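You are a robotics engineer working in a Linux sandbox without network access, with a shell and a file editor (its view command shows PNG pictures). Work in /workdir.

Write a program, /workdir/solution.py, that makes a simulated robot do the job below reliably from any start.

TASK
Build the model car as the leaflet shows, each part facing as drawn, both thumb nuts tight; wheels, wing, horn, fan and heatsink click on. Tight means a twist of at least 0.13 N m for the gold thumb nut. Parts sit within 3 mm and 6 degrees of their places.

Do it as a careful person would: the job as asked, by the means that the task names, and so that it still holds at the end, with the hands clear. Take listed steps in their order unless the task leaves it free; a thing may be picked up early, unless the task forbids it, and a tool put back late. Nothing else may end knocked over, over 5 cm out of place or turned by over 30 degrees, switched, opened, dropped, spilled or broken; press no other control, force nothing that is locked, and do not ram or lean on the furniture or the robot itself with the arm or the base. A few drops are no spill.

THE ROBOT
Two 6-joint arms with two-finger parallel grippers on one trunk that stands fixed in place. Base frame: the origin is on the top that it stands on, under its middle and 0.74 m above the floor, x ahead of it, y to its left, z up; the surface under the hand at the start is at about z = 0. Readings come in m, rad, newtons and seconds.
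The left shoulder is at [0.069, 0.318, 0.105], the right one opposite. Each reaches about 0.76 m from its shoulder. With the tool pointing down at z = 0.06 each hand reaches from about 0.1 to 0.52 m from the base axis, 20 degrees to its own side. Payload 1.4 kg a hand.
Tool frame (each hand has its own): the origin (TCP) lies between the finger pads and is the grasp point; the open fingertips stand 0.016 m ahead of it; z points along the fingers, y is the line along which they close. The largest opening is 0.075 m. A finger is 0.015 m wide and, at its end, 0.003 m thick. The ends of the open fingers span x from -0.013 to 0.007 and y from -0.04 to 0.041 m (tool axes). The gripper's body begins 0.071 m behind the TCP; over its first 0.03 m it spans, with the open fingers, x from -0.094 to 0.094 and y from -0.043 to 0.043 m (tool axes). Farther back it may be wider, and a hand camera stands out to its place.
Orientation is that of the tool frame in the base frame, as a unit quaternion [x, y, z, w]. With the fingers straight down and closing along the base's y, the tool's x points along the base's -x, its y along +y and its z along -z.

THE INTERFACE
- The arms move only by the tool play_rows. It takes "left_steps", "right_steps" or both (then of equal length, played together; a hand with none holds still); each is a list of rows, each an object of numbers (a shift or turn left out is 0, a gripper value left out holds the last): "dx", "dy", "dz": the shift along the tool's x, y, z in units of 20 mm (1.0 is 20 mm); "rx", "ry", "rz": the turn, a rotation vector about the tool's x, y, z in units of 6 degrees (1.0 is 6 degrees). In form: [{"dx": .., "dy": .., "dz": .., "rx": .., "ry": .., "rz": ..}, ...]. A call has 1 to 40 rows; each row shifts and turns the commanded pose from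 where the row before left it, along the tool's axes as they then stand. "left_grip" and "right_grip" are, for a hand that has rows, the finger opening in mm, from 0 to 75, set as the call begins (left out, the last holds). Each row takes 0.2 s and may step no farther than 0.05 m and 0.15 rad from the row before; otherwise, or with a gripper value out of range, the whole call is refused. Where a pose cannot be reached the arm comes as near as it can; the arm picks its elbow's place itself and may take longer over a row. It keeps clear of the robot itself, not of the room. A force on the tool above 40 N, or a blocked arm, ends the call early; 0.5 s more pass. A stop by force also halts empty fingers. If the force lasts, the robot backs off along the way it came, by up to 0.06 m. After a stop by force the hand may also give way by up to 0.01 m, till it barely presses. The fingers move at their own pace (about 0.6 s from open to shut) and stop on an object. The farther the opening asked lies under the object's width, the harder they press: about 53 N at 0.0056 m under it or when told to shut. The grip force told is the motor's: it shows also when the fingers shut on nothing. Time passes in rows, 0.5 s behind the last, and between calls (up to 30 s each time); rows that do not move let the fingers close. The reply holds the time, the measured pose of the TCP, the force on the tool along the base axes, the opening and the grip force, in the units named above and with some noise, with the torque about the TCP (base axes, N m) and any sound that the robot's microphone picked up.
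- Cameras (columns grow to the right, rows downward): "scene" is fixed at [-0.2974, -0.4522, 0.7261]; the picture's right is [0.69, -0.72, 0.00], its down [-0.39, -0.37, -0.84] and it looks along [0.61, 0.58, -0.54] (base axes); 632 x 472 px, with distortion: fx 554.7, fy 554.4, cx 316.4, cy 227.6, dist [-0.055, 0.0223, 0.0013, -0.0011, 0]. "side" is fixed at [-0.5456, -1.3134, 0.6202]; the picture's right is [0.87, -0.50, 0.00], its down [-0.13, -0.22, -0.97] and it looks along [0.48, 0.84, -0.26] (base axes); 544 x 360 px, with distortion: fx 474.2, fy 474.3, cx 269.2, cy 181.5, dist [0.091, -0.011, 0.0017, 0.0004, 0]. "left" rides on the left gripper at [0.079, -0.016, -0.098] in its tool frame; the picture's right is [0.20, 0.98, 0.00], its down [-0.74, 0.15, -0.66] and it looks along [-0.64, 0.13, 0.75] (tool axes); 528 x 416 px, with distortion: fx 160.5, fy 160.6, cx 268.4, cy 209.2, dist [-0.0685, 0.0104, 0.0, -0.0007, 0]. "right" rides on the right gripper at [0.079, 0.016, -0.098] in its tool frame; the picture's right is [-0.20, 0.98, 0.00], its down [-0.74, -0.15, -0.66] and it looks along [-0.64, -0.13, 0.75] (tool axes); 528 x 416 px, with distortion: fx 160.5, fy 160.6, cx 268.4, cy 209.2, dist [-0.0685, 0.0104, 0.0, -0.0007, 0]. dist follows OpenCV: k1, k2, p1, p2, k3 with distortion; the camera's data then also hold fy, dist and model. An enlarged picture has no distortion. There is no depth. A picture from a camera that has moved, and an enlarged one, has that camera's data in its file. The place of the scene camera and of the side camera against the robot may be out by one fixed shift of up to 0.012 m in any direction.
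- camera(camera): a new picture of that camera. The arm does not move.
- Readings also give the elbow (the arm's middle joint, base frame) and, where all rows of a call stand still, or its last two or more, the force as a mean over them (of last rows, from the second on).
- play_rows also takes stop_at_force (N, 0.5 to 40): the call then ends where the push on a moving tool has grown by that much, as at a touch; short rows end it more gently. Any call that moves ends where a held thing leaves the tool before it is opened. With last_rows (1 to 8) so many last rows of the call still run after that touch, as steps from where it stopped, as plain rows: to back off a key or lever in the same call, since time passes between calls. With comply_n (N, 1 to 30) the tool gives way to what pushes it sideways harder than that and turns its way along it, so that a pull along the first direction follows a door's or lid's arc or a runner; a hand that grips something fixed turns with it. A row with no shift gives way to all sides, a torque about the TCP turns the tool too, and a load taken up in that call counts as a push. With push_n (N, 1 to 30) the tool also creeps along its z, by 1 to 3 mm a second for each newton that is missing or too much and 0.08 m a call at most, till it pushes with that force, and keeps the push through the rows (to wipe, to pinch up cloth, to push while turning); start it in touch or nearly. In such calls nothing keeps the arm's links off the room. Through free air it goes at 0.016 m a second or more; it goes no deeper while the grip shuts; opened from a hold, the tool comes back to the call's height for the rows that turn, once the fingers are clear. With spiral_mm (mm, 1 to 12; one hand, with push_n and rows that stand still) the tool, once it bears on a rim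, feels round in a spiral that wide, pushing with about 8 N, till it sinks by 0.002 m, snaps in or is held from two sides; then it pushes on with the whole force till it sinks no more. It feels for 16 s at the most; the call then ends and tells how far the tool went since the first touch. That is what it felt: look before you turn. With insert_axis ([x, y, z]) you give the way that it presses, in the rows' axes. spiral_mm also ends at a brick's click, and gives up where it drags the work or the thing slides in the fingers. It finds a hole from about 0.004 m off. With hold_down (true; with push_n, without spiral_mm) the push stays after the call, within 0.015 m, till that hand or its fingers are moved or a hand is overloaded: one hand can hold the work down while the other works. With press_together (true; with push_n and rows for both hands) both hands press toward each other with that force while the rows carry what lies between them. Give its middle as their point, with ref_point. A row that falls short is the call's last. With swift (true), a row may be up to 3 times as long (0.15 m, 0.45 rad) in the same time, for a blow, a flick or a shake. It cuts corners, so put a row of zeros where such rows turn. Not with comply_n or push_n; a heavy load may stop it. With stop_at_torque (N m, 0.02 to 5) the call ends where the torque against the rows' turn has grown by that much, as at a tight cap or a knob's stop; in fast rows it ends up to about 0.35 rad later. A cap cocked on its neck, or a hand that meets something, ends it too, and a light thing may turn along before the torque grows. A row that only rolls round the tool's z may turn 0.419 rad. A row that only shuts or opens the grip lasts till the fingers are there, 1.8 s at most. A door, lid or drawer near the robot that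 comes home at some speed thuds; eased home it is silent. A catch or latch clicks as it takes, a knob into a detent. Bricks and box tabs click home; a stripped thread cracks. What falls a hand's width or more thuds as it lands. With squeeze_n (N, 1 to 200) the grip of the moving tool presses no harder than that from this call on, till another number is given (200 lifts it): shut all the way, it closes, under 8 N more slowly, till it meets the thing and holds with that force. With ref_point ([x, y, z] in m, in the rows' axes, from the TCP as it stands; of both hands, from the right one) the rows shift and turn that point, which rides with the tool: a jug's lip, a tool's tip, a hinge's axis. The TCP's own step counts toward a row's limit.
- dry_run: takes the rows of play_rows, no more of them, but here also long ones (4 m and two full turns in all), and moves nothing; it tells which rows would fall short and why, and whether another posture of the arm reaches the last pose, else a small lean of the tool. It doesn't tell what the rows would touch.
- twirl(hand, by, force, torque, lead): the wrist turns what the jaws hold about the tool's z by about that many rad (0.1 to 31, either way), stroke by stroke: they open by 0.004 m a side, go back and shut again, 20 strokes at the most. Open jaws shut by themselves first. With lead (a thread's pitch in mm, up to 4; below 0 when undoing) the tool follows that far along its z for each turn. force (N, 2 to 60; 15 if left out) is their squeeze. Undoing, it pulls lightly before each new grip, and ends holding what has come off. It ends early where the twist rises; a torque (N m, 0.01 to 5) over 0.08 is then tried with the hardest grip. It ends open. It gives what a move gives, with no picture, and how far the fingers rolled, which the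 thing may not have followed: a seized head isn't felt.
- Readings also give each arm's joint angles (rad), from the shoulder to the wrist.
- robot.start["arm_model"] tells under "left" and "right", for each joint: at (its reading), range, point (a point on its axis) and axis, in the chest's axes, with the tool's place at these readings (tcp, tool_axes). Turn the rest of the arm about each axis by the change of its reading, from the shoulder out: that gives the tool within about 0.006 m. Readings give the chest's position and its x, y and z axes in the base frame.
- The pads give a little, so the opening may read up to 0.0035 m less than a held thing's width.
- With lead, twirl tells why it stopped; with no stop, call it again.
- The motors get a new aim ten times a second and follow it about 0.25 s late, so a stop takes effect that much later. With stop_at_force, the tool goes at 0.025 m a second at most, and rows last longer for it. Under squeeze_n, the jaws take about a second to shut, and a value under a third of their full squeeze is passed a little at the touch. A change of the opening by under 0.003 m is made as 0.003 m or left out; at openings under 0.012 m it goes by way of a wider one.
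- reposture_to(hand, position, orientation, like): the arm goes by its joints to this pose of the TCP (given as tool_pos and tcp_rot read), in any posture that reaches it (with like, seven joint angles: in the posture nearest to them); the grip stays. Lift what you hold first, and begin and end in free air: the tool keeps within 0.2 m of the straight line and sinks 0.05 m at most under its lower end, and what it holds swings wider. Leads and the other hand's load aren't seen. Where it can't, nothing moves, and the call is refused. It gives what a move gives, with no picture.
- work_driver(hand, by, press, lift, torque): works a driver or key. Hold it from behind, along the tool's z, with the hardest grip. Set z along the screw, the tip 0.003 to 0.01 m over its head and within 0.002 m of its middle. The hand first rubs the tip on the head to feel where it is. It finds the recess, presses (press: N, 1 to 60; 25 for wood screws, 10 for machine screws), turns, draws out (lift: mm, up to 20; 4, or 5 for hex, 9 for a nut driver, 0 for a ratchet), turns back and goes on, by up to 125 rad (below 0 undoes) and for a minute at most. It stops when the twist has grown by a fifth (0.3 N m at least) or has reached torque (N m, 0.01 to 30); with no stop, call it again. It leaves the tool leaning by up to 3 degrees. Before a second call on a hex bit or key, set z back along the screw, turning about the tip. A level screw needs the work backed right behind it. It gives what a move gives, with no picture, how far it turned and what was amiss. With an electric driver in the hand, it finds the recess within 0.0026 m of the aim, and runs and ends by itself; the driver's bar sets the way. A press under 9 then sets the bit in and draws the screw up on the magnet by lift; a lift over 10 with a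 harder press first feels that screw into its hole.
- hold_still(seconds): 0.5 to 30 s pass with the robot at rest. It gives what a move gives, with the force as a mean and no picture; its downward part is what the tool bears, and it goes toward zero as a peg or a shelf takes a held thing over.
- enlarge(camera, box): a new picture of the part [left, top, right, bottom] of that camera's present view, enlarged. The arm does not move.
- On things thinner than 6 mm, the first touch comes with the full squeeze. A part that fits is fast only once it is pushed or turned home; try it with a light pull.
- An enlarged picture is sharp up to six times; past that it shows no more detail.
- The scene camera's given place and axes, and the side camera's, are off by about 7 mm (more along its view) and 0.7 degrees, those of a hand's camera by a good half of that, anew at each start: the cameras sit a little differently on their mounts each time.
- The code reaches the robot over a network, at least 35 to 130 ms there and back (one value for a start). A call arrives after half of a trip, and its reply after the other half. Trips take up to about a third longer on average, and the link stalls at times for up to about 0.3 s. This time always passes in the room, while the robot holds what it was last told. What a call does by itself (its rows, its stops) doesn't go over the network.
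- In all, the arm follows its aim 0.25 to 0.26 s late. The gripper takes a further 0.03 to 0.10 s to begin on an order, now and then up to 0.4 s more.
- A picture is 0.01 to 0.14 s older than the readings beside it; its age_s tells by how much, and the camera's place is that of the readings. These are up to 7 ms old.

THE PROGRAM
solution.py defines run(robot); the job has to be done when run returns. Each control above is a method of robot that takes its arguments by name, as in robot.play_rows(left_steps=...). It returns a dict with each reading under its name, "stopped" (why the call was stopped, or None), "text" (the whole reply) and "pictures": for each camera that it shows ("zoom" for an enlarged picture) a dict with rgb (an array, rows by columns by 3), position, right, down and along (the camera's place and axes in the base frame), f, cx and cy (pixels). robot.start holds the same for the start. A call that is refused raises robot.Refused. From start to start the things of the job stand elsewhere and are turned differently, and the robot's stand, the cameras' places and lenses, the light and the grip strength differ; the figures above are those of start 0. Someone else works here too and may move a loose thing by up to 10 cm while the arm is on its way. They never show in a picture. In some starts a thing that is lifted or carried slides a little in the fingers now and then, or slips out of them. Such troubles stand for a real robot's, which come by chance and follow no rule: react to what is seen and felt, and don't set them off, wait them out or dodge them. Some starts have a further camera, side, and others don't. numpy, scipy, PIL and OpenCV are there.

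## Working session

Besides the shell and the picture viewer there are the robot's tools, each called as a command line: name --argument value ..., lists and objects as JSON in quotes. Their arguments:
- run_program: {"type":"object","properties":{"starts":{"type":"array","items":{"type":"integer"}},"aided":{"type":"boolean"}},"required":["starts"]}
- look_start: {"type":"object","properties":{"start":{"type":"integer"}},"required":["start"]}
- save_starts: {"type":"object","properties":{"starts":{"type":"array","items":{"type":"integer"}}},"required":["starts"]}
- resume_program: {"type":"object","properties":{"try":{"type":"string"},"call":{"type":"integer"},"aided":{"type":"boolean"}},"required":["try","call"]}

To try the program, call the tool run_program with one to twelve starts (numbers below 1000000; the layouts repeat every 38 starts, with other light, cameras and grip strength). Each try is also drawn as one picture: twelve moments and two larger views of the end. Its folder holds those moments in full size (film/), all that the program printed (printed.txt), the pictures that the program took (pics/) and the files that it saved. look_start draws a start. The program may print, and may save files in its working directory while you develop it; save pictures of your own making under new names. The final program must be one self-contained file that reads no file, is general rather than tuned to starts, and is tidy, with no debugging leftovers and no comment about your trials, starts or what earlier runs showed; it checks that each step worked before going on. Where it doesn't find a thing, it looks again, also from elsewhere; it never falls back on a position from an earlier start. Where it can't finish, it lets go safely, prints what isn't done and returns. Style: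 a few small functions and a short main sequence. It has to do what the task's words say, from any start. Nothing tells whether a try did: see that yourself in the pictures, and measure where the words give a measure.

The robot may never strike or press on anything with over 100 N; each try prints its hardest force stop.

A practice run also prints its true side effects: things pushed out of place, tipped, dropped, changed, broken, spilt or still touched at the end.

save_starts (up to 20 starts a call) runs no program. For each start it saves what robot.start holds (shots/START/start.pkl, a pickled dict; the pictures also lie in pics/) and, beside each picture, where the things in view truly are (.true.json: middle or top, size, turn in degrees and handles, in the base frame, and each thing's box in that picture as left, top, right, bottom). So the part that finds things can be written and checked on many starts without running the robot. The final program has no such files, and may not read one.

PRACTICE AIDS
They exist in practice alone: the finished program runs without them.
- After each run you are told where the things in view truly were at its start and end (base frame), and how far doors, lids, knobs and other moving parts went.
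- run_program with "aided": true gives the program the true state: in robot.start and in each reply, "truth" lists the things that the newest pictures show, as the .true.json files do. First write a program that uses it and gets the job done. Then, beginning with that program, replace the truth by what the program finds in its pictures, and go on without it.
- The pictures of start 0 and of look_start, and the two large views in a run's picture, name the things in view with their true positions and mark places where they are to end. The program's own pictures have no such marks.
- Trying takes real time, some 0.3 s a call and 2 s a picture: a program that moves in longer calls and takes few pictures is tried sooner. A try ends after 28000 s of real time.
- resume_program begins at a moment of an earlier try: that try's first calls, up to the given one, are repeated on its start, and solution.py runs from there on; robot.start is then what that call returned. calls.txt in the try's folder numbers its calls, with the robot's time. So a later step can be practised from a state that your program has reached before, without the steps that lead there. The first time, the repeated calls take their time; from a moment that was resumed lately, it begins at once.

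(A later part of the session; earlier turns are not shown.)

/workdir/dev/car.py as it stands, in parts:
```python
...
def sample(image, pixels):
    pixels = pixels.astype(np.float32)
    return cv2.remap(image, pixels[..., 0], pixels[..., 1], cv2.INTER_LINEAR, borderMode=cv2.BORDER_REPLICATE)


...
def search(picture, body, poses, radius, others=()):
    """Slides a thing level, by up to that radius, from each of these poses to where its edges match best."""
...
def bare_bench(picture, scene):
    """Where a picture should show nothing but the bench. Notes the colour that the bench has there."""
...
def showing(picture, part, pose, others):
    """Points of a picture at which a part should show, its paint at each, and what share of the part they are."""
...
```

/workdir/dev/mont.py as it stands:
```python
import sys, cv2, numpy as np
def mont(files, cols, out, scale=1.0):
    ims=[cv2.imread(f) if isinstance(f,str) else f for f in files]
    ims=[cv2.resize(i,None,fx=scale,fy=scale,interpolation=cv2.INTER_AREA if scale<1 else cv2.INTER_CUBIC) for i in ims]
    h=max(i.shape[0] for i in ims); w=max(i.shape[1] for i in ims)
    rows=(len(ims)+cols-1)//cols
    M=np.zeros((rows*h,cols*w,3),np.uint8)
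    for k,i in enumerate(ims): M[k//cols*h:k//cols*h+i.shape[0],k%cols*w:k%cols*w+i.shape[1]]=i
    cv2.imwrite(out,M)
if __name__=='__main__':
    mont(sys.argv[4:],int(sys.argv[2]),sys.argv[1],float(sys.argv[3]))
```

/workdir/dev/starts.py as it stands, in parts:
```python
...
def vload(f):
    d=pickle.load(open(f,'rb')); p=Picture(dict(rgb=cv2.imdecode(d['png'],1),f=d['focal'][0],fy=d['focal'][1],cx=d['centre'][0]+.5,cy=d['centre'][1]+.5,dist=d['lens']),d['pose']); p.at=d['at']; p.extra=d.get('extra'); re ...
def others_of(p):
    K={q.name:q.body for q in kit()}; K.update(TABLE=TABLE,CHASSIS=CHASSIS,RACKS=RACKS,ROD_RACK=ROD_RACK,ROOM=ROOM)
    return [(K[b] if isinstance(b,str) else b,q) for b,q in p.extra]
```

```bash
cd /workdir; X="suspect\|\] view \|sight \|direct \|CMP" dev/at 045_start116 1012 1058 | head -30;  ls runs/045_start116/v*aerial*.jpg | head -12 | xargs -n1 basename | tr '\n' ' '; ls runs/045_start123/v*horn*.jpg | tail -60| head -24| xargs -n1 basename | tr '\n' ' '
```

```text
[1020] FITTED wing
[1020] plan aerial left total 1.12 seat way [0. 0. 35.] width 4.4 tilt 24.0 awk 0.27 0.33 0.52
[1026] rack 0.63 [1.82 -1.89 -0.42]
[1026] look aerial [0.72 0.68] [1.64 -1.86 -0.43 2.71 -3.58 -0.07] at [86.64 258.14 4.57 2.71 -3.58 -0.07]
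[1028] rack 0.64 [1.87 -1.98 -0.16]
[1028] look aerial [0.72 0.71] [0.05 -0.04 0.29 0.13 -0.62 0.09] at [86.68 258.09 4.85 2.84 -4.2 0.01]
[1034] gripped 3.6 of 4.4 opening 28.4 near [0. 0. 35.] [0.05 0.41 -1.58]
[1036] in hand 0.87 [-0.25 -0.39 -2.17 -0.33 0.51 -0.02]
[1040] in hand 0.78 [0.09 -0.15 -0.85 -0.08 0.27 -0.12]
[1043] in hand 0.72 [1.65 -0.25 0.24 0.12 2.27 -0.14]
[1045] aligned [0.29 -0.53 18.34 -0.21 0. -0.02]
[1049] entering [1.91 1.1 14.59 0.19 -0.45 0.01]
[1051] bore 5 moved [0.47 1.15 -9.95] 1.25 F [0.0, -1.1, 3.7]
[1053] in hand 0.75 [0.4 -0.04 -0.2 -0.03 0.43 -0.05]
[1053] pushed [1.18 3.49 0.86 0.53 0.81 0.11]
[1056] NOTE left None ['heard: thud'] F [-6.4, 6.2, -4.0]
[1057] INSPECT aerial [0.04 0.06 0.05 0.04] 0.21 [0.37 -5.04 0.01 1.84 1.13 -0.11]
[1057] TROUBLE no free way for the left arm
[1058] INSPECT aerial [0.03 0.04 0.05 0.04] 0.2 [0.31 -5.16 7.98 1.67 0.85 -0.05]
[1058] TROUBLE no free way for the left arm
v229_look_aerial.jpg v230_look_aerial.jpg v231_hand_aerial.jpg v232_hand_aerial.jpg v233_hand_aerial.jpg v234_hand_aerial.jpg v235_seated_aerial.jpg v236_seated_aerial.jpg v237_seated_aerial.jpg v238_seated_aerial.jpg v239_seated_aerial.jpg v240_seated_aerial.jpg v029_purple_horn_0.03.jpg v055_purple_horn_0.54.jpg v133_look_horn.jpg v134_look_horn.jpg v135_hand_horn.jpg v136_look_horn.jpg v137_look_horn.jpg v138_hand_horn.jpg v139_hand_horn.jpg v140_hand_horn.jpg v141_hand_horn.jpg v142_seated_horn.jpg v143_seated_horn.jpg v152_purple_horn_0.06.jpg v210_purple_horn_0.00.jpg v224_purple_horn_0.00.jpg 
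```

```bash
cd /workdir; python3 dev/mont.py /tmp/a.png 3 0.9 runs/045_start116/v23[345]_*.jpg runs/045_start123/v14[012]_*.jpg
```

```text
(no output)
```

View /tmp/a.png

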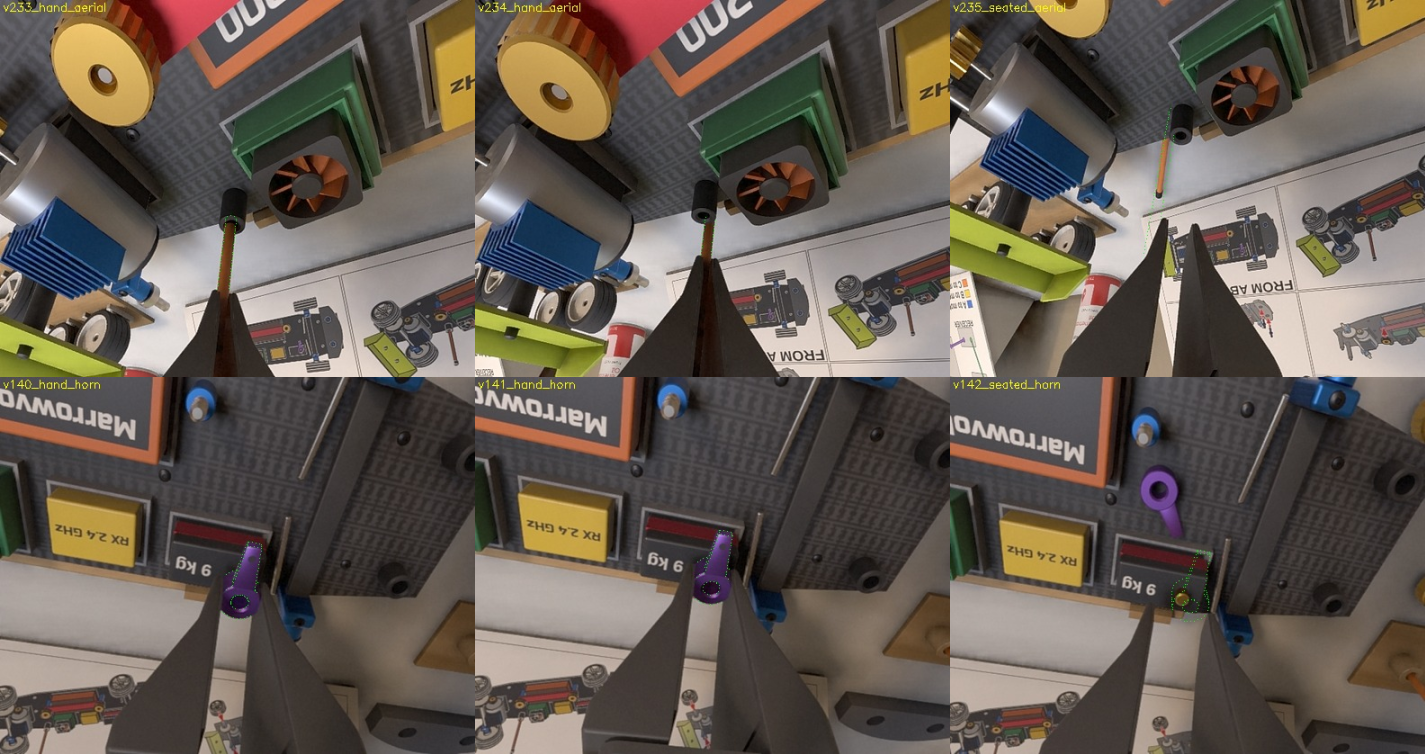

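```bash
cd /workdir; dev/at 045_start123 404 428 | grep "look\|hand\|grip" ; cat > /tmp/st.py <<'E'
import glob,re,collections,numpy as np
D=collections.defaultdict(list)
for f in sorted(glob.glob('/workdir/runs/04[0-5]_*/log.txt')):
    part=None; al=None
    for l in open(f):
        m=re.search(r'plan (.+?) (left|right) total',l)
        if m: part=m.group(1)
        m=re.search(r'(entering|pushed) \[(.*?)\]',l)
        if m and part:
            v=np.array(m.group(2).split(),float)
            if m.group(1)=='entering': al=v
            else: D[part].append((f.split('/')[-2][9:],al,v))
for p,L in D.items():
    print(p,' '.join(f"{s}:({v[0]:.1f},{v[1]:.1f},{v[2]:.1f})" for s,a,v in L[:22]))
E
python3 /tmp/st.py
```

```text
[409] look horn [0.44 0.42 0.42] [4.31 0.8 -2.58 -0.29 0. -0.33] at [-116.15 -355.38 -2.58 -0.11 0.38 -147.61]
[411] look horn [0.46 0.46 0.4 ] [0.22 -0.03 -0.44 0.02 -0.12 0.03] at [-116.35 -355.48 -3.03 -0.26 0.31 -147.58]
[413] gripped 14.8 of 16.0 opening 40.0 near [0. 0. 11.43] [0.9 0.67 -0.82]
[415] in hand 0.63 [0.44 0.19 -0.35 -0.15 -1.78 0.29]
[418] in hand 0.57 [-0.26 0.07 0.33 -0.11 0.19 0.3 ]
[420] in hand 0.62 [-0.22 -0.01 0.28 -0.04 -0.2 -0.07]
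[427] in hand 0.65 [-0.09 0.13 0.18 -0.21 -0.14 0.06]
servo 41:(0.4,-0.4,-0.3) 44:(0.1,0.1,-0.0) 49:(-0.0,0.4,-0.1) 58:(1.0,-0.0,0.1) 59:(0.2,0.4,0.3) 79:(0.5,-0.5,-0.4) 82:(-0.5,0.3,-0.6) 97:(0.6,0.0,-0.4) 114:(-0.5,-0.4,0.7) 115:(0.4,-0.5,-0.2) 116:(-1.0,0.7,-0.5) 118:(-0.1,0.4,-0.0) 119:(-0.8,-0.6,6.0) 119:(-0.9,-0.4,6.0) 119:(-1.3,0.5,6.4) 119:(-0.1,0.2,6.4) 119:(-0.7,0.3,6.0) 119:(0.9,0.8,6.9) 119:(-1.6,0.1,6.5) 119:(-2.0,-0.2,6.0) 119:(-0.4,0.8,7.0) 119:(-0.2,0.0,6.4)
receiver 41:(1.9,-1.0,2.0) 44:(-0.1,0.3,2.2) 44:(0.4,-0.2,1.4) 49:(-0.3,0.9,-0.3) 58:(0.2,0.1,0.7) 59:(-1.4,-0.5,1.2) 79:(0.5,-1.8,1.2) 82:(-0.3,0.1,1.1) 97:(1.1,-0.4,4.7) 114:(-0.5,-0.2,0.9) 115:(-0.0,-0.5,0.7) 116:(0.1,0.2,2.7) 119:(-0.2,0.4,0.7) 122:(-3.8,-0.7,-3.1) 123:(1.4,-1.4,4.0) 127:(0.1,-3.4,9.9) 127:(0.1,-3.9,10.1) 127:(-0.4,-5.8,10.6) 127:(-1.1,-0.5,1.6) 128:(-0.6,-0.1,1.3) 130:(-0.3,0.5,1.3) 133:(0.6,-0.0,1.5)
speed controller 41:(-1.5,0.1,2.0) 44:(-0.5,-0.4,0.4) 49:(-0.2,0.7,-1.2) 58:(0.0,0.1,0.5) 59:(-0.1,-1.4,2.1) 79:(0.1,0.1,0.3) 82:(-0.1,0.5,-1.7) 97:(0.1,-0.2,0.2) 114:(0.8,-0.1,0.0) 115:(0.3,0.2,0.1) 116:(0.4,-0.3,0.0) 119:(0.4,0.1,0.7) 122:(7.7,2.6,-2.8) 122:(7.4,2.3,-2.8) 122:(7.1,0.6,-3.3) 122:(6.0,0.5,-3.3) 122:(5.9,-0.1,-3.7) 122:(6.1,-1.0,-3.3) 122:(6.8,0.9,-3.4) 122:(6.9,0.1,-3.4) 122:(5.6,-1.1,-3.4) 122:(5.3,2.8,-3.2)
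motor 41:(-0.4,0.3,0.1) 44:(0.2,-0.9,4.2) 49:(-0.3,-2.1,0.1) 58:(-0.4,-2.2,1.7) 59:(-0.1,-1.2,3.6) 79:(0.0,-0.1,1.3) 82:(-0.6,2.1,0.7) 97:(0.2,-1.3,4.9) 115:(-0.0,1.1,0.6) 116:(-0.1,1.6,0.8) 119:(-1.2,-0.4,3.8) 122:(1.2,-0.2,33.0) 122:(0.3,1.0,32.8) 122:(1.5,2.0,31.1) 122:(3.8,-3.3,28.9) 122:(3.3,-3.1,28.6) 122:(5.0,-3.0,26.8) 122:(4.9,-6.2,28.6) 122:(5.1,-3.9,27.9) 122:(2.8,-3.6,5.7) 122:(-1.5,0.5,6.1) 122:(-1.6,0.9,5.9)
battery 41:(-0.4,0.3,0.5) 44:(0.3,0.0,0.6) 49:(0.3,0.3,0.4) 58:(0.3,0.3,0.7) 59:(-0.3,0.3,0.2) 79:(-0.2,0.4,0.2) 82:(-0.1,0.1,0.1) 97:(-0.4,0.1,0.0) 115:(-0.2,-0.4,0.2) 116:(0.3,-0.3,0.1) 123:(0.3,0.3,0.5) 128:(-0.3,-0.0,0.2) 130:(0.0,0.5,0.4)
fan 49:(-0.5,1.3,0.8) 59:(-0.5,1.7,2.1) 79:(-1.5,1.9,1.7) 97:(-0.4,2.3,1.1) 115:(-0.9,-0.5,1.4) 116:(-0.3,-0.0,1.6) 123:(0.1,0.2,0.9) 128:(-0.0,1.1,0.9) 130:(-0.0,-0.0,0.8)
horn 49:(0.6,-0.6,-0.4) 59:(0.8,0.4,-0.1) 79:(0.3,-0.1,0.3) 97:(0.9,-0.4,-0.4) 116:(0.8,-0.2,-0.0) 123:(-0.3,-0.1,3.2) 128:(0.9,-0.3,0.2) 130:(0.9,-0.3,-0.7)
heatsink 49:(0.4,-0.2,2.5) 59:(0.5,0.1,2.7) 79:(0.5,0.0,1.5) 97:(0.8,0.2,1.4) 116:(-0.6,-0.1,2.7) 128:(-0.7,-0.6,2.9) 130:(-0.3,-0.2,2.7)
bumper 79:(-0.4,1.7,-0.2) 97:(0.4,1.6,-0.2) 116:(0.2,1.4,0.2) 128:(-0.0,1.8,2.0) 130:(-0.2,1.3,1.1)
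strap 79:(-0.1,0.4,2.5) 97:(-0.5,0.3,1.8) 116:(0.3,-0.8,1.8) 128:(-0.1,0.6,1.1) 130:(0.3,0.7,1.5)
thumb nut 79:(0.2,0.2,5.1) 79:(0.6,-0.1,4.0) 97:(0.7,-0.1,4.7) 97:(0.4,-0.3,4.3) 116:(-0.5,0.3,5.9) 116:(1.4,-0.1,3.8) 130:(0.2,0.2,5.0) 130:(-0.2,0.5,5.1)
wing 79:(0.6,-0.4,3.4) 97:(0.7,-0.4,3.1) 116:(0.3,-0.4,2.7) 130:(-0.6,-1.0,2.1)
aerial 79:(-1.3,0.5,-0.2) 97:(-4.7,-0.2,10.9) 97:(-0.9,0.1,7.4) 116:(1.2,3.5,0.9)
body post 79:(1.0,-0.1,1.1) 79:(0.1,-0.1,0.2) 97:(-0.6,-0.1,0.8) 97:(0.4,0.1,1.8)
wheel 79:(-0.3,-0.1,0.1) 79:(0.1,1.1,-0.3) 79:(-4.6,-1.6,13.9) 79:(-5.3,-2.4,13.5) 79:(-7.2,-8.1,17.2) 79:(1.4,-1.8,2.2) 79:(-0.0,-1.3,2.3) 97:(-0.6,-0.2,0.4)
```

```bash
cd /workdir; grep "INSPECT servo" runs/045_start123/log.txt | cut -c1-160; X="suspect\|\] view \|sight \|direct \|CMP\|slid\|bore\|aligned\|entering" N=44 dev/at 045_start119 420 800 
```

```text
[202 t222 c47]   INSPECT servo [0.53 0.51 0.54 0.51] 0.55 [-0.5   0.19  0.36 -0.91 -0.31  0.26]
[420] TROUBLE the servo is nowhere to be seen
[420] dislodge battery 9.43 inf
[420] plan battery left total 11.75 [-201.6 -424.08] way [-50. 0. 40.] width 49.0 tilt 18.0 awk 8.83 0.89 0.68
[425] look battery [0.48 0.48 0.44] [1.02 -0.17 -0.38 0.08 0.02 0.21] at [-54.92 -179.93 -0.38 0.08 0.03 19.13]
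[428] look battery [0.53 0.53 0.49] [0.01 -0.14 0.03 0.02 0.04 -0.07] at [-54.87 -180.06 -0.35 0.09 0.07 19.06]
[433] gripped 0.0 of 49.0 opening 73.0 near [-50. 0. 20.] [9.52 4.27 14.96]
[435] TROUBLE the fingers missed the battery
[442] dislodge battery inf inf
[442] TROUBLE no grasp takes the battery to its seat
[511] plan servo left total 2.19 seat way [0. 0. 40.] width 20.0 tilt 0.0 awk 0.53 0.45 1.2
[516] look servo [0.5 0.5 0.46] [-0.57 0.83 -0.82 -0.19 -0.36 0.89] at [-308.85 152.71 -0.82 0.26 -0.41 120.76]
[518] look servo [0.48 0.48 0.44] [0.23 0.02 0.31 0.04 -0.11 0.16] at [-308.99 152.89 -0.5 0.41 -0.44 120.93]
[521] gripped 19.2 of 20.0 opening 44.0 near [0. 0. 25.71] [-0.13 -0.49 -0.62]
[523] in hand 0.59 [0.25 0.18 0.15 -0.11 -0.14 -0.43]
[526] in hand 0.44 [0.02 -0.05 -0.85 -0.24 1.01 -0.06]
[528] in hand 0.53 [-0.03 0.16 0.11 0.54 0.64 0.24]
[539] in hand 0.46 [-0.06 0.11 0.08 0.18 0.07 0.12]
[539] pushed [-0.79 -0.62 5.95 0.15 0.03 -0.21]
[544] in hand 0.44 [-0.02 -0.12 -0. -0.07 0.13 0.05]
[544] pushed [-0.94 -0.4 5.96 0.34 -0.04 -0.34]
[545] NOTE left None ['the left tool went since the first touch: [0.0002, 0.0002, 0.0006]'] F [1.1, 0.3, 9.5]
[545] crept 5 {'spiral_mm': 3} moved [0.77 -0.75 -0.31] F [1.1, 0.3, 9.5]
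[547] in hand 0.44 [0.08 -0.02 -0.09 -0.06 -0.05 0.02]
[547] pushed [-1.34 0.5 6.41 1.77 -1.81 0.57]
[551] in hand 0.45 [-0.07 -0.25 0.12 0.68 0.03 0.25]
[554] in hand 0.5 [0.18 0.18 -0.34 -0.14 -0.48 0.08]
[563] in hand 0.5 [-0.1 0.1 0.23 -0.28 0.25 -0.01]
[563] pushed [-0.14 0.2 6.44 0.29 -0.25 0.24]
[568] in hand 0.49 [-0.09 -0.05 0.1 -0.13 0.1 -0.03]
[568] pushed [-0.68 0.34 6.03 0.28 -0.4 0.46]
[569] NOTE left None ['the left tool went since the first touch: [0.0001, 0.0005, 0.0005]'] F [-6.7, -0.1, 6.3]
[569] crept 5 {'spiral_mm': 3} moved [0.7 -0.63 -0.64] F [-6.7, -0.1, 6.3]
[571] in hand 0.5 [0.04 0.01 -0.03 0.23 -0.13 0.02]
[571] pushed [0.92 0.83 6.88 1.1 -2.27 0.71]
[575] in hand 0.48 [-0.13 0.02 0.17 -0.02 0.08 -0.05]
[578] in hand 0.48 [0.01 0.01 -0. 0.04 -0.1 0.06]
[584] in hand 0.45 [0.04 -0.13 -0.06 0.34 0.05 0.09]
[584] pushed [-1.56 0.05 6.46 0.07 0.5 -0.02]
[589] in hand 0.49 [0.01 0.02 -0.04 -0.16 0.06 0.14]
[589] pushed [-1.96 -0.23 5.99 -0.01 0.53 -0.27]
[590] NOTE left None ['the left tool went since the first touch: [0.0001, 0.0001, 0.0006]'] F [0.1, -0.4, 8.0]
[590] crept 5 {'spiral_mm': 3} moved [0.7 -0.83 -0.72] F [0.1, -0.4, 8.0]
[592] in hand 0.51 [0.02 0.02 -0.02 -0.15 -0.09 -0.09]
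[592] pushed [-0.39 0.84 6.96 1.44 -1.83 0.84]
```

```bash
cd /workdir; X="suspect\|\] view \|direct \|CMP\|slid\|bore\|aligned\|entering" N=46 dev/at 045_start122 150 470 | cut -c1-130
```

```text
[151] look wing [0.41 0.5 0.34] [-2.96 4.77 -2.24 -0.05 -0.25 -0.01] at [65.44 -162.51 -2.24 -0.24 -0.16 -92.46]
[154] look wing [0.43 0.43 0.36] [1.31 -0.01 0.57 -1.07 0.58 0.7 ] at [65.37 -163.81 -1.66 -0.6 1.16 -91.76]
[159] gripped 1.2 of 2.2 opening 15.2 near [40. 0. 0.] [-0.52 -1.94 -0.22]
[162] in hand 0.18 [-2.17 -0.23 -1.53 -0.76 -2.52 1.18]
[164] NOTE left stopped in row 11 (left hand): the held thing left the tool F [-1.3, 2.2, -0.4]
[164] TROUBLE the wing has slipped out of the fingers
[274] plan servo left total 2.33 seat way [0. 0. 40.] width 20.0 tilt 0.0 awk 0.53 0.45 1.34
[279] look servo [0.54 0.52 0.52] [-2.73 -1.47 -1.27 -0.34 -0.35 -0.2 ] at [-147.92 173.28 -1.27 0.26 -0.57 137.63]
[281] look servo [0.46 0.47 0.47] [1.08 -0.56 -0.18 -0.33 -0.51 0.53] at [-148.34 174.42 -1.44 0.72 -1.21 138.15]
[285] gripped 19.2 of 20.0 opening 44.0 near [0. 0. 25.71] [0.21 0.86 -0.12]
[287] in hand 0.65 [0.4 0.24 -1. 0.46 -0.14 -0.04]
[290] sight left 0.07 tcp off [2.56 -1.42 1.32 -0.09 0.06 0.15]
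[290] in hand 0.66 [-0.14 -0.08 -0.25 0.08 0.99 0.06]
[295] sight left 0.08 tcp off [0.92 -2.51 2.34 -0.11 0.06 -0.05]
[295] in hand 0.61 [-0.02 0.03 0.11 0.08 -0.16 0.01]
[311] sight left 0.07 tcp off [1.11 -0.32 -0.11 0.01 -0.04 -0.07]
[311] in hand 0.64 [-0.1 0.01 0.09 -0.3 0.31 -0.12]
[311] pushed [-3.19 -1.77 -3.34 -0.22 0.49 0.11]
[315] sight left 0.08 tcp off [3.09 0.59 0.07 0.05 -0.04 0.14]
[315] INSPECT servo [0.52 0.5 0.51 0.46] 0.66 [-2.76 -1.98 -3.91 0.51 -1.62 0.18]
[319] sight left 0.05 tcp off [-0.34 -1.15 -0.24 0.04 -0. 0.08]
[319] INSPECT servo [0.9 0.98 0.97 0.96] 0.6 [-2.9 -1.27 -2.27 0.46 -0.95 0.38]
[319] FITTED servo
[319] plan receiver left total 6.69 seat way [0. 0. 40.] width 36.0 tilt 48.0 awk 2.73 0.94 3.02
[324] look receiver [0.63 0.64 0.56] [0.9 -2.11 -0.15 0.23 0.57 0.41] at [186.44 276.74 -0.15 0.05 0.62 35.11]
[326] look receiver [0.49 0.5 0.43] [-0.71 3.87 0.34 -0.39 -0.19 0.28] at [183.64 279.49 0.22 -0.27 0.32 35.4 ]
[334] gripped 34.7 of 36.0 opening 49.0 near [0. 0. 14.29] [0.7 -0.66 0.47]
[336] in hand 0.52 [-0.56 0.02 0.32 0.1 0.65 0.32]
[339] sight left 0.08 tcp off [1.52 -0.69 -2.05 0.05 -0.06 -0.02]
[339] in hand 0.86 [0.33 -0.08 -0.36 0.03 -0.1 0.02]
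[341] sight left 0.06 tcp off [0.22 -1.12 1.14 0.1 0.08 0.1 ]
[341] in hand 0.7 [0.42 0.09 -0.41 0.23 -0.26 -0.23]
[350] sight left 0.06 tcp off [-0.67 -0.29 0.37 0.11 0.03 0.06]
[350] in hand 0.84 [0. 0.15 -0.3 -0.04 0.3 0.09]
[350] pushed [-3.83 -0.65 -3.07 -0.27 1.38 0.03]
[354] sight left 0.07 tcp off [1.39 -0.37 -2.47 0.01 -0.13 0.01]
[354] INSPECT receiver [0.55 0.54 0.29 0.54] 0.8 [-1.35 -0.19 -2.73 -0.1 1.08 0.65]
[355] FITTED receiver
[355] plan speed controller left total 3.98 seat way [0. 0. 40.] width 34.0 tilt 12.0 awk 1.7 0.63 1.64
[361] look speed controller [0.46 0.51 0.47] [0.4 -0.41 -0.11 0.22 0.25 0.1 ] at [-267.16 31.74 -0.11 0.02 0.36 75.87]
[363] look speed controller [0.44 0.49 0.42] [0.26 0.22 -0.38 0.27 0.06 0. ] at [-267.31 32.04 -0.49 0.21 0.58 75.87]
[366] gripped 33.2 of 34.0 opening 52.0 near [0. 0. 17.14] [-0.19 -0.1 -0.64]
[368] in hand 0.57 [0.65 -0.12 -0.25 0.19 -0.39 -0.26]
[371] sight left 0.08 tcp off [-1.42 -1.15 -0.63 -0.38 -0.22 0.22]
[371] in hand 0.46 [-0.15 0.03 0.23 -0.06 -0.04 0.1 ]
[382] sight left 0.12 tcp off [-1.23 0.5 -0.99 0. -0.04 0.25]
```

```bash
cd /workdir; ls runs/045_start119/v*look_batt*.jpg runs/045_start119/v*hand_servo*.jpg runs/045_start122/v*_look_wing*.jpg runs/045_start122/v*_hand_wing*.jpg runs/045_start122/v*_sight*.jpg | head -60 | xargs -n1 basename | tr '\n' ' '; python3 dev/mont.py /tmp/a.png 3 0.9 $(ls runs/045_start119/v*look_batt*.jpg | head -2) $(ls runs/045_start119/v*hand_servo*.jpg | sed -n 4p) $(ls runs/045_start122/v*_look_wing*.jpg | head -2) $(ls runs/045_start122/v*_hand_wing*.jpg | head -1)
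```

```text
v265_look_battery.jpg v266_look_battery.jpg v325_hand_servo.jpg v327_hand_servo.jpg v329_hand_servo.jpg v331_hand_servo.jpg v333_hand_servo.jpg v335_hand_servo.jpg v337_hand_servo.jpg v339_hand_servo.jpg v341_hand_servo.jpg v343_hand_servo.jpg v345_hand_servo.jpg v347_hand_servo.jpg v349_hand_servo.jpg v351_hand_servo.jpg v353_hand_servo.jpg v355_hand_servo.jpg v357_hand_servo.jpg v359_hand_servo.jpg v361_hand_servo.jpg v363_hand_servo.jpg v365_hand_servo.jpg v367_hand_servo.jpg v369_hand_servo.jpg v371_hand_servo.jpg v373_hand_servo.jpg v375_hand_servo.jpg v377_hand_servo.jpg v379_hand_servo.jpg v381_hand_servo.jpg v383_hand_servo.jpg v385_hand_servo.jpg v388_hand_servo.jpg v390_hand_servo.jpg v392_hand_servo.jpg v394_hand_servo.jpg v396_hand_servo.jpg v398_hand_servo.jpg v400_hand_servo.jpg v402_hand_servo.jpg v404_hand_servo.jpg v406_hand_servo.jpg v408_hand_servo.jpg v410_hand_servo.jpg v412_hand_servo.jpg v414_hand_servo.jpg v416_hand_servo.jpg v418_hand_servo.jpg v420_hand_servo.jpg v422_hand_servo.jpg v424_hand_servo.jpg v426_hand_servo.jpg v428_hand_servo.jpg v430_hand_servo.jpg v432_hand_servo.jpg v434_hand_servo.jpg v436_hand_servo.jpg v438_hand_servo.jpg v440_hand_servo.jpg 
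```

View /tmp/a.png

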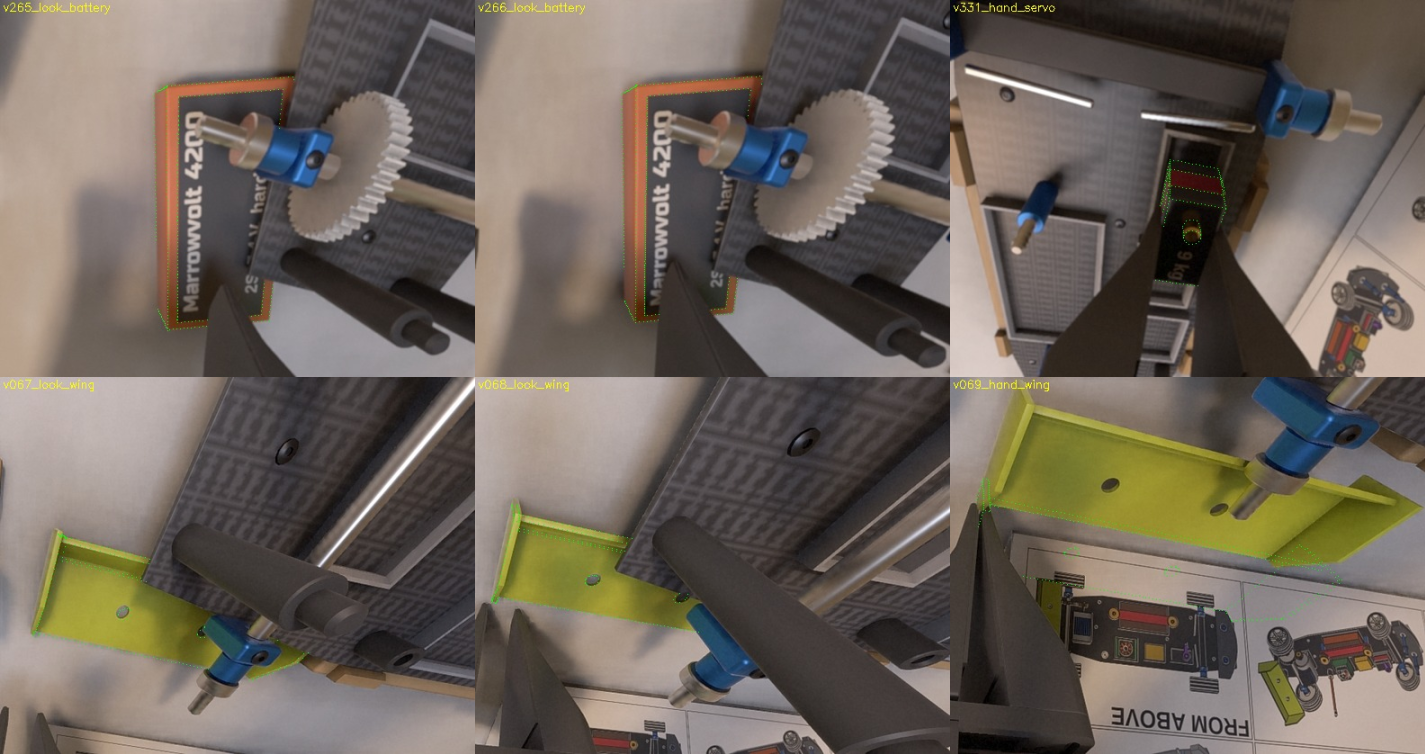

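```bash
cd /workdir; X="suspect\|\] view \|sight \|slid\|bore\|aligned\|entering\|in hand\|CMP.*\] [0-9.]*$" N=14 dev/at 045_start118 280 430; echo; X="suspect\|\] view \|sight \|direct\|slid\|bore\|aligned\|entering\|CMP.*\] [0-9.]*$" N=40 dev/at 045_start132 678 1460 | cut -c1-130; grep -c "\] view" runs/045_*/log.txt | tr '\n' ' ' | sed 's/runs.045_start//g; s/.log.txt//g'
```

```text
[280] CMP receiver no truth [28.02 -133.05 -0.45]
[280] CMP thumb nut MISSING [array([108., 202.])]
[280] dislodge receiver inf inf
[280] direct receiver inf ideal 3.28 [inf inf]
[280] TROUBLE no grasp takes the receiver to its seat
[280] drag speed controller left 57.86 push [-57.96 15.53 0. ] z [0.67 -0. -0.74]
[280] stroke speed controller left 61.67 push [0. 20. 0.] entry [0. 0. 0.] grasp [0. 59.28 15.77] 0.87 2.79
[280] dislodge speed controller inf 57.86
[285] look speed controller [0.3 0.3 0.27] [0.99 -4.07 0.39 -0.05 -0.23 -0.46] at [249.36 245.7 0.39 -0.05 -0.23 -0.61]
[290] pressed [-0.77 1.24 -4.87]
[292] dragged [-56.15 15.36 -5.05] [-57.96 15.53 0. ]
[301] dislodge speed controller 9.78 inf
[301] direct speed controller inf ideal 3.13 [9.78 inf]
[301] plan speed controller left total 11.92 [-184.75 -172.35] way [0. 0. 40.] width 43.0 tilt 42.0 awk 7.51 2.27 0.81

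[678] CMP motor MISSING [array([-233.71, -160.29])]
[678] CMP horn MISSING [array([-225.04, 311.14])]
[678] CMP heatsink MISSING [array([-330., -170.])]
[678] CMP thumb nut MISSING [array([-32., -174.])]
[678] plan servo left total 2.44 seat way [0. 0. 40.] width 20.0 tilt 12.0 awk 0.6 0.48 1.35
[683] look servo [0. 0. 0.36] [0.01 1.22 -0.32 0.01 -0.03 -179.98] at [-98.26 23.6 -0.32 -0. 0.03 151.5 ]
[683] TROUBLE the servo has been moved
[683] plan servo left total 2.6 seat way [0. 0. 40.] width 20.0 tilt 12.0 awk 0.6 0.47 1.52
[688] look servo [0.36 0.36 0.34] [0.5 -0.06 -1.62 -0.41 0.59 0.38] at [-98.67 23.89 -1.62 -0.92 -0.35 151.88]
[690] look servo [0.27 0.27 0.26] [-0.74 0.35 0.37 0.12 0.43 -0.22] at [-98.19 23.23 -1.24 -1.45 -0.05 151.66]
[690] TROUBLE the servo is not where it was
[698] plan servo left total 2.6 seat way [0. 0. 40.] width 20.0 tilt 12.0 awk 0.6 0.47 1.52
[703] look servo [0.34 0.35 0.29] [1.3 -0.17 -1.4 -0.04 0.52 0.16] at [-98.55 24.28 -1.4 -0.7 0.11 151.85]
[705] look servo [0.34 0.34 0.28] [-0.68 0.59 0.52 0.25 0.52 -0.21] at [-98.23 23.45 -0.87 -1.3 0.62 151.63]
[709] gripped 19.0 of 20.0 opening 44.0 near [0. 0. 22.86] [-0.26 1.22 -1.98]
[711] in hand 0.57 [-0.02 0.41 0.11 -1.21 2.09 -0.46]
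[714] in hand 0.51 [0.09 -0.08 0.44 0.22 -1.13 0.09]
[717] in hand 0.51 [0.49 -0.16 -1.01 0.52 -0.63 0.09]
[726] in hand 0.54 [-0.06 0.06 0.35 0.03 0.35 -0.08]
[726] pushed [-0.7 0.62 -0.26 0.01 0.24 -0.1 ]
[730] INSPECT servo [0.55 0.55 0.54 0.54] 0.57 [-0.55 -0.07 -0.17 -0.56 0.12 0.24]
[731] FITTED servo
[731] plan receiver left total 6.2 seat way [28.19 -10.26 40. ] width 36.0 tilt 12.0 awk 1.7 2.6 1.9
[736] look receiver [0.11 0.1 0.35] [-3.58 4.7 -0.09 -0.01 0.03 90.36] at [70.87 122.99 -0.09 -0.01 0.03 84.25]
[736] TROUBLE the receiver has been moved
[736] dislodge receiver 8.84 inf
[736] plan receiver left total 12.18 [-259.53 -144.32] way [28.19 -10.26 40. ] width 29.0 tilt 12.0 awk 6.74 2.09 1.01
[741] look receiver [0.27 0.27 0.24] [0.27 -1.2 1.52 -0. 0.87 0.15] at [69.64 122.84 1.52 0.72 0.66 -95.59]
[744] look receiver [0.3 0.29 0.27] [0.59 0.29 0.33 0.03 0.13 -0.16] at [69.88 122.22 1.84 0.86 0.73 -95.75]
[748] gripped 24.9 of 29.0 opening 47.0 near [28.19 -10.26 17.14] [-0.31 -0.22 -0.92]
[749] askew 0.0 15.0
[752] in hand 0.12 [-1.27 -1.81 2.09 0.78 1.07 -3.85]
[757] crept 3 {} moved [-0. -0.01 0.3 ] F [-1.4, 6.6, 10.1]
[758] NOTE left stopped in row 1 (left hand): the force on the tool passed its limit at 40 N (the readings are from after the stop
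[760] NOTE left None ['stops so far: 1, the hardest at 40 N'] F [-0.4, 2.9, -1.7]
[760] plan receiver left total 3.95 seat way [0. 0. 40.] width 36.0 tilt 12.0 awk 1.7 0.35 1.9
[763] NOTE left None ['stops so far: 1, the hardest at 40 N'] F [-0.4, 4.4, -3.6]
[765] look receiver [0. 0. -0.03] [8.05 -9.17 0.36 -0.2 0.06 -11.28] at [-252.08 -132.96 42.64 -1.97 1.4 85.38]
[765] TROUBLE the receiver is not where it was
[766] NOTE left None ['stops so far: 1, the hardest at 40 N'] F [2.0, -3.2, 3.3]
114:72 115:4 116:18 118:47 119:56 122:57 123:97 127:29 128:45 130:16 132:170 133:106 
```

```bash
cd /workdir; grep "suspect" runs/045_start132/log.txt | sed 's/  */ /g; s/\[ /[/g; s/ t[0-9]* c[0-9]*\]/]/' | grep -i "purple\|blue\|\[-2[0-9.]* -1[5-8]" | cut -c1-130 | head -12;  python3 dev/mont.py /tmp/a.png 3 0.9 $(ls runs/045_start132/v*wide*.jpg | sed -n '1p;2p;3p;5p;8p;12p'); cat dev/starts.py | cut -c1-220; cat dev/mock.py | cut -c1-200
```

```text
[57] suspect dark [-206.2 -170.23 8. ] [('servo', 0.0), ('motor', 0.02), ('fan', 0.0)] [-206. -154.8 0.11 -0.1 -0.05 26.99]
[60] suspect grey [-206.05 -169.93 8. ] [('motor', 0.03), ('bumper', 0.06)] [-239.76 -154.4 0.41 0.01 0.16 -176.03]
[61] suspect grey [-186.64 -161.04 8. ] [('motor', 0.06), ('bumper', 0.06)] [-212.63 -157.98 1.59 0.05 -0.15 -151.93]
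[770] suspect yellow [-193.8 -187.92 8. ] [('motor', 0.16), ('thumb nut', 0.05)] [-232.87 -150.57 -0.64 0.41 -0.04 155.12]
[772] suspect blue [-334.84 -175.83 8. ] [('heatsink', 0.75)] [-330.6 -171.92 1.35 0.14 0.16 108.68]
[774] suspect dark [-238.97 -148.9 8. ] [('motor', 0.13)] [-225.02 -161.67 -0.14 -0.12 -0.04 90.44]
[778] suspect grey [-238.32 -153.99 8. ] [('motor', 0.17)] [-234.48 -153.19 2.57 -0.38 0.07 165.99]
[792] suspect yellow [-242.61 -141.17 8. ] [('receiver', 0.0), ('motor', 0.16)] [-234.26 -152.46 1.58 -0.28 -0.09 163.61]
[793] suspect yellow [-192.96 -171.69 8. ] [('receiver', 0.01), ('motor', 0.13)] [-234.53 -151.03 1.44 -0.07 0.03 160.78]
[796] suspect dark [-241.43 -162.84 8. ] [('motor', 0.17)] [-234.37 -152.63 0.94 -0.29 0.06 163.54]
[797] suspect dark [-234.57 -139.89 8. ] [('motor', 0.16)] [-234.46 -152.78 1.04 -0.25 -0.15 163.21]
[802] suspect grey [-237.29 -149.3 8. ] [('motor', 0.21)] [-235.58 -152.45 0.08 0.39 0.06 173.23]
from cal import *
import json
L=json.load(open('/workdir/dev/layouts.json'))
def chassis_at(k):
    c=[t for t in L[str(k%38)] if 'aerial' in t['name']][0]['centre']; return np.round((np.array(c[:2])*1000-[84,257])/10)*10
def startpic(k,cam):
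    s=pickle.load(open(f'/workdir/shots/{k}/start.pkl','rb'))['pictures'].get(cam)
    if s is None: return None
    T=np.eye(4); T[:3]=np.c_[s['right'],s['down'],s['along'],np.array(s['position'])*1000]
    return Picture(s,shift(*-chassis_at(k),0)@T)
def vload(f):
    d=pickle.load(open(f,'rb')); p=Picture(dict(rgb=cv2.imdecode(d['png'],1),f=d['focal'][0],fy=d['focal'][1],cx=d['centre'][0]+.5,cy=d['centre'][1]+.5,dist=d['lens']),d['pose']); p.at=d['at']; p.extra=d.get('extra'); re
def others_of(p):
    K={q.name:q.body for q in kit()}; K.update(TABLE=TABLE,CHASSIS=CHASSIS,RACKS=RACKS,ROD_RACK=ROD_RACK,ROOM=ROOM)
    return [(K[b] if isinstance(b,str) else b,q) for b,q in p.extra]
"""Ideal robot without contacts, for shaking out crashes."""
from starts import *
import car
class Mock:
    class Refused(Exception): pass
    def __init__(s,k,render=True):
        s.start=pickle.load(open(f'/workdir/shots/{k}/start.pkl','rb')); s.r=dict(s.start); s.world=shift(*-chassis_at(k),0)
        s.arms={n:Arm(s,n) for n in ('left','right')}; s.parts=truth(k); s.render=render
        for a in s.arms.values(): a.base=s.world@a.foot
    def play_rows(s,**o):
        for n,a in s.arms.items():
            if n+'_steps' in o:
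                T=a.reading
                for r in o[n+'_steps']:
                    v=np.array([r[k] for k in ('dx','dy','dz','rx','ry','rz')])*np.repeat([20,rad(6)],3); assert norm(v[:3])<50 and norm(v[3:])<.15+(.27 if norm(v[:5])<1e-6 else 0),v
                    T=T@motion(v)
                a.reading=T; a.q=solve(T); a.width=o.get(n+'_grip',a.width); q=a.q*a.sign+[0,0,0,0,np.pi/2,0]
                s.r=dict(s.r); s.r[n+'_joint angles']=np.insert(q,2,0); s.r[n+'_tool_pos']=(a.foot@T)[:3,3]/1000; s.r[n+'_width']=a.width/1000; s.r['time_s']+=.8+.2*len(o[n+'_steps']); s.r['text']=''
        return s.r
    def shot(s,n,d):
        a=s.arms[n]; p=Picture(d,a.tool@a.mount); h,w=d['rgb'].shape[:2]; uv=np.mgrid[:h:2,:w:2][::-1].reshape(2,-1).T+.5
        sc=[(TABLE,HERE),(CHASSIS,HERE),(RACKS,HERE),(Body(fingers(a.width,'black')),a.tool)]+[(q.body,q.pose) for q in s.parts if q.pose is not None]
        _,pa,no=cast(sc,p.pose[:3,3],p.rays(uv)); names,i=np.unique(pa,return_inverse=True)
        c=np.nan_to_num(np.array([PAINTS[x] for x in names],float),nan=110)[i]*(.7+.3*no[:,2:]+.1*no[:,:1])
        return dict(d,rgb=cv2.resize(c.reshape(h//2,w//2,3).astype(np.uint8),(w,h)))
    def camera(s,camera): return dict(pictures={camera:s.shot(camera,s.start['pictures'][camera]) if camera in s.arms else s.start['pictures'][camera]})
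    def enlarge(s,camera,box):
        d=s.start['pictures'][camera]; z=528/(box[2]-box[0]); e=dict(rgb=d['rgb'],f=d['f']*z,cx=(d['cx']-box[0])*z,cy=(d['cy']-box[1])*z)
        return dict(pictures=dict(zoom=s.shot(camera,e)))
def truth(k):
    parts=kit(); c=chassis_at(k); T=list(L[str(k%38)])
    for p in parts:
        if p.slot is not None: p.pose=p.slot; continue
        t=[t for t in T if t['name'].endswith(p.name)]
        if t:
            t=t[0]; T.remove(t); m=p.body.middle; p.pose=shift(*(np.array(t['centre'][:2])*1000-c),0)@turn('z',rad(t.get('turn',t.get('yaw',0))+90))@shift(-m[0],-m[1])
    return parts
```

View /tmp/a.png

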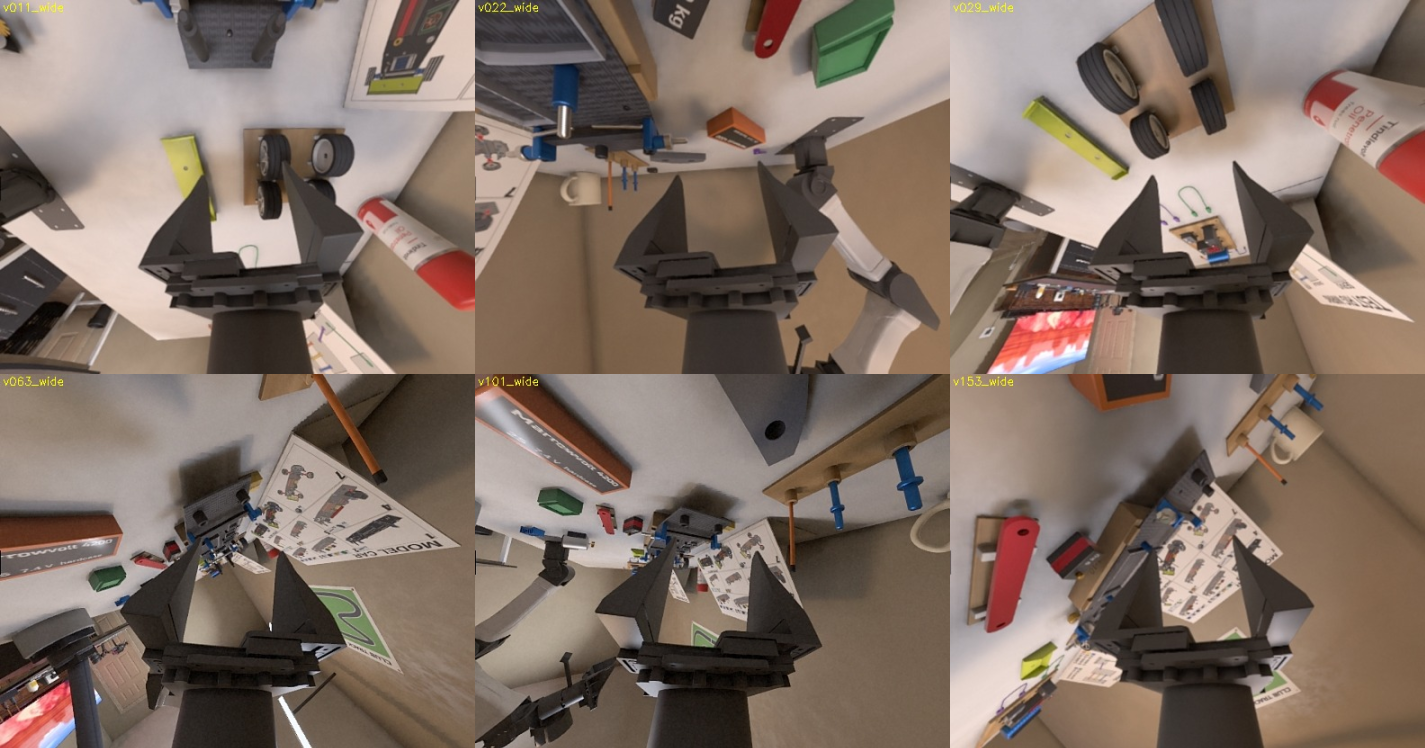

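```bash
cd /workdir; export OMP_NUM_THREADS=1; ls runs/04[2-5]_*/v*.pkl | sed 's/.*\/v[0-9]*_//; s/_.*//; s/.pkl//' | sort | uniq -c | tr '\n' ' '; cat > dev/t20.py <<'E'
# colours of paints in pictures with a good fit
from starts import *
import glob,collections,re
DEVS['save']=False
K={q.name.replace(' ','_'):q for q in kit()}
D=collections.defaultdict(list)
for f in sorted(glob.glob('/workdir/runs/04[0-5]_*/v*_look_*.pkl')):
    n=re.search(r'_look_(.*).pkl',f).group(1); part=K[n]
    if part.slot is not None: continue
    try: p=vload(f); ot=others_of(p)
    except Exception as e: continue
    bare_bench(p,ot)
    share=fit(p,part.body,p.at,JITTER,ot,(1,))[2]
    px,pa,sh=showing(p,part,p.at,ot)
    if share<.42 or sh<.5: continue
    c=sample(p.rgb,px[None])[0].astype(float)
    for q in set(pa):
        if (pa==q).sum()>8: D[n,q].append((f,share,p.white,c[pa==q]))
pickle.dump(D,open('/tmp/paints.pkl','wb'))
for k,L in sorted(D.items()):
    M=[]
    for f,s,w,c in L:
        g=np.log((c/w)+.06); M.append(np.median(np.c_[g[:,0]-g[:,1],g[:,2]-g[:,1],g.max(1)],0))
    M=np.array(M); print(k,len(M),*[np.percentile(M[:,i],[0,50,100]) for i in range(3)])
E
cd dev; time python3 t20.py
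```

```text
     12 askew      64 blue    1045 dark      20 drag      50 fingers      34 green    1169 grey     679 hand      44 lime     433 look     446 orange      10 pinch      39 purple      45 rake      41 red     270 seated     483 sight    1185 wide    1289 yellow ('battery', np.str_('black')) 32 [-0.07  0.01  0.08] [-0.1   0.04  0.11] [-1.56 -1.14 -0.8 ]
('battery', np.str_('orange')) 32 [0.44 0.58 0.62] [-0.5  -0.42 -0.19] [-0.64 -0.17 -0.  ]
('bumper', np.str_('any')) 35 [-0.03  0.01  0.15] [-0.19  0.05  0.13] [-2.49 -1.33 -1.06]
('bumper', np.str_('foam')) 35 [-0.03  0.    0.11] [-0.11  0.06  0.1 ] [-1.57 -0.62 -0.55]
('fan', np.str_('black')) 25 [0.01 0.05 0.1 ] [-0.1  -0.01  0.01] [-1.79 -1.33 -1.05]
('fan', np.str_('rotor')) 25 [0.12 0.4  0.6 ] [-0.24 -0.16  0.02] [-2.05 -1.32 -1.07]
('heatsink', np.str_('blue')) 20 [-0.93 -0.58 -0.35] [0.54 0.62 0.9 ] [-1.16 -0.71 -0.06]
('horn', np.str_('any')) 31 [0.33 0.61 0.79] [0.63 0.9  1.27] [-1.2  -0.97 -0.59]
('horn', np.str_('purple')) 31 [0.47 0.53 0.65] [0.72 0.8  0.91] [-0.69 -0.49  0.07]
('motor', np.str_('black')) 59 [-0.01  0.11  0.16] [-0.24 -0.15 -0.  ] [-2.07 -1.86 -0.74]
('motor', np.str_('gold')) 66 [0.15 0.35 0.45] [-1.24 -0.92 -0.39] [-0.76 -0.48 -0.07]
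('motor', np.str_('steel')) 66 [-0.03  0.03  0.09] [-0.17 -0.05  0.05] [-0.76 -0.61 -0.14]
('receiver', np.str_('yellow')) 42 [0.16 0.2  0.26] [-1.4  -1.11 -0.84] [-0.63  0.01  0.16]
('servo', np.str_('black')) 55 [-0.04  0.04  0.11] [-0.12 -0.01  0.11] [-1.6  -1.21 -0.81]
('servo', np.str_('gold')) 55 [0.22 0.28 0.44] [-0.96 -0.82 -0.59] [-1.5  -0.78  0.37]
('servo', np.str_('red')) 55 [0.25 1.19 1.63] [-0.08  0.03  0.15] [-0.87 -0.22 -0.13]
('speed_controller', np.str_('green')) 46 [-0.78 -0.67 -0.39] [-0.7  -0.45 -0.38] [-1.19 -0.56 -0.07]
('thumb_nut', np.str_('any')) 20 [0.34 0.42 0.5 ] [-1.22 -0.99 -0.86] [-1.21 -0.97 -0.65]
('thumb_nut', np.str_('gold')) 20 [0.19 0.27 0.34] [-1.12 -0.86 -0.68] [-1.08 -0.52 -0.18]
('wing', np.str_('lime')) 12 [-0.11 -0.07 -0.05] [-1.26 -1.06 -0.88] [-0.33 -0.21 -0.04]
real	5m22.684s
user	5m17.552s
sys	0m3.472s
```

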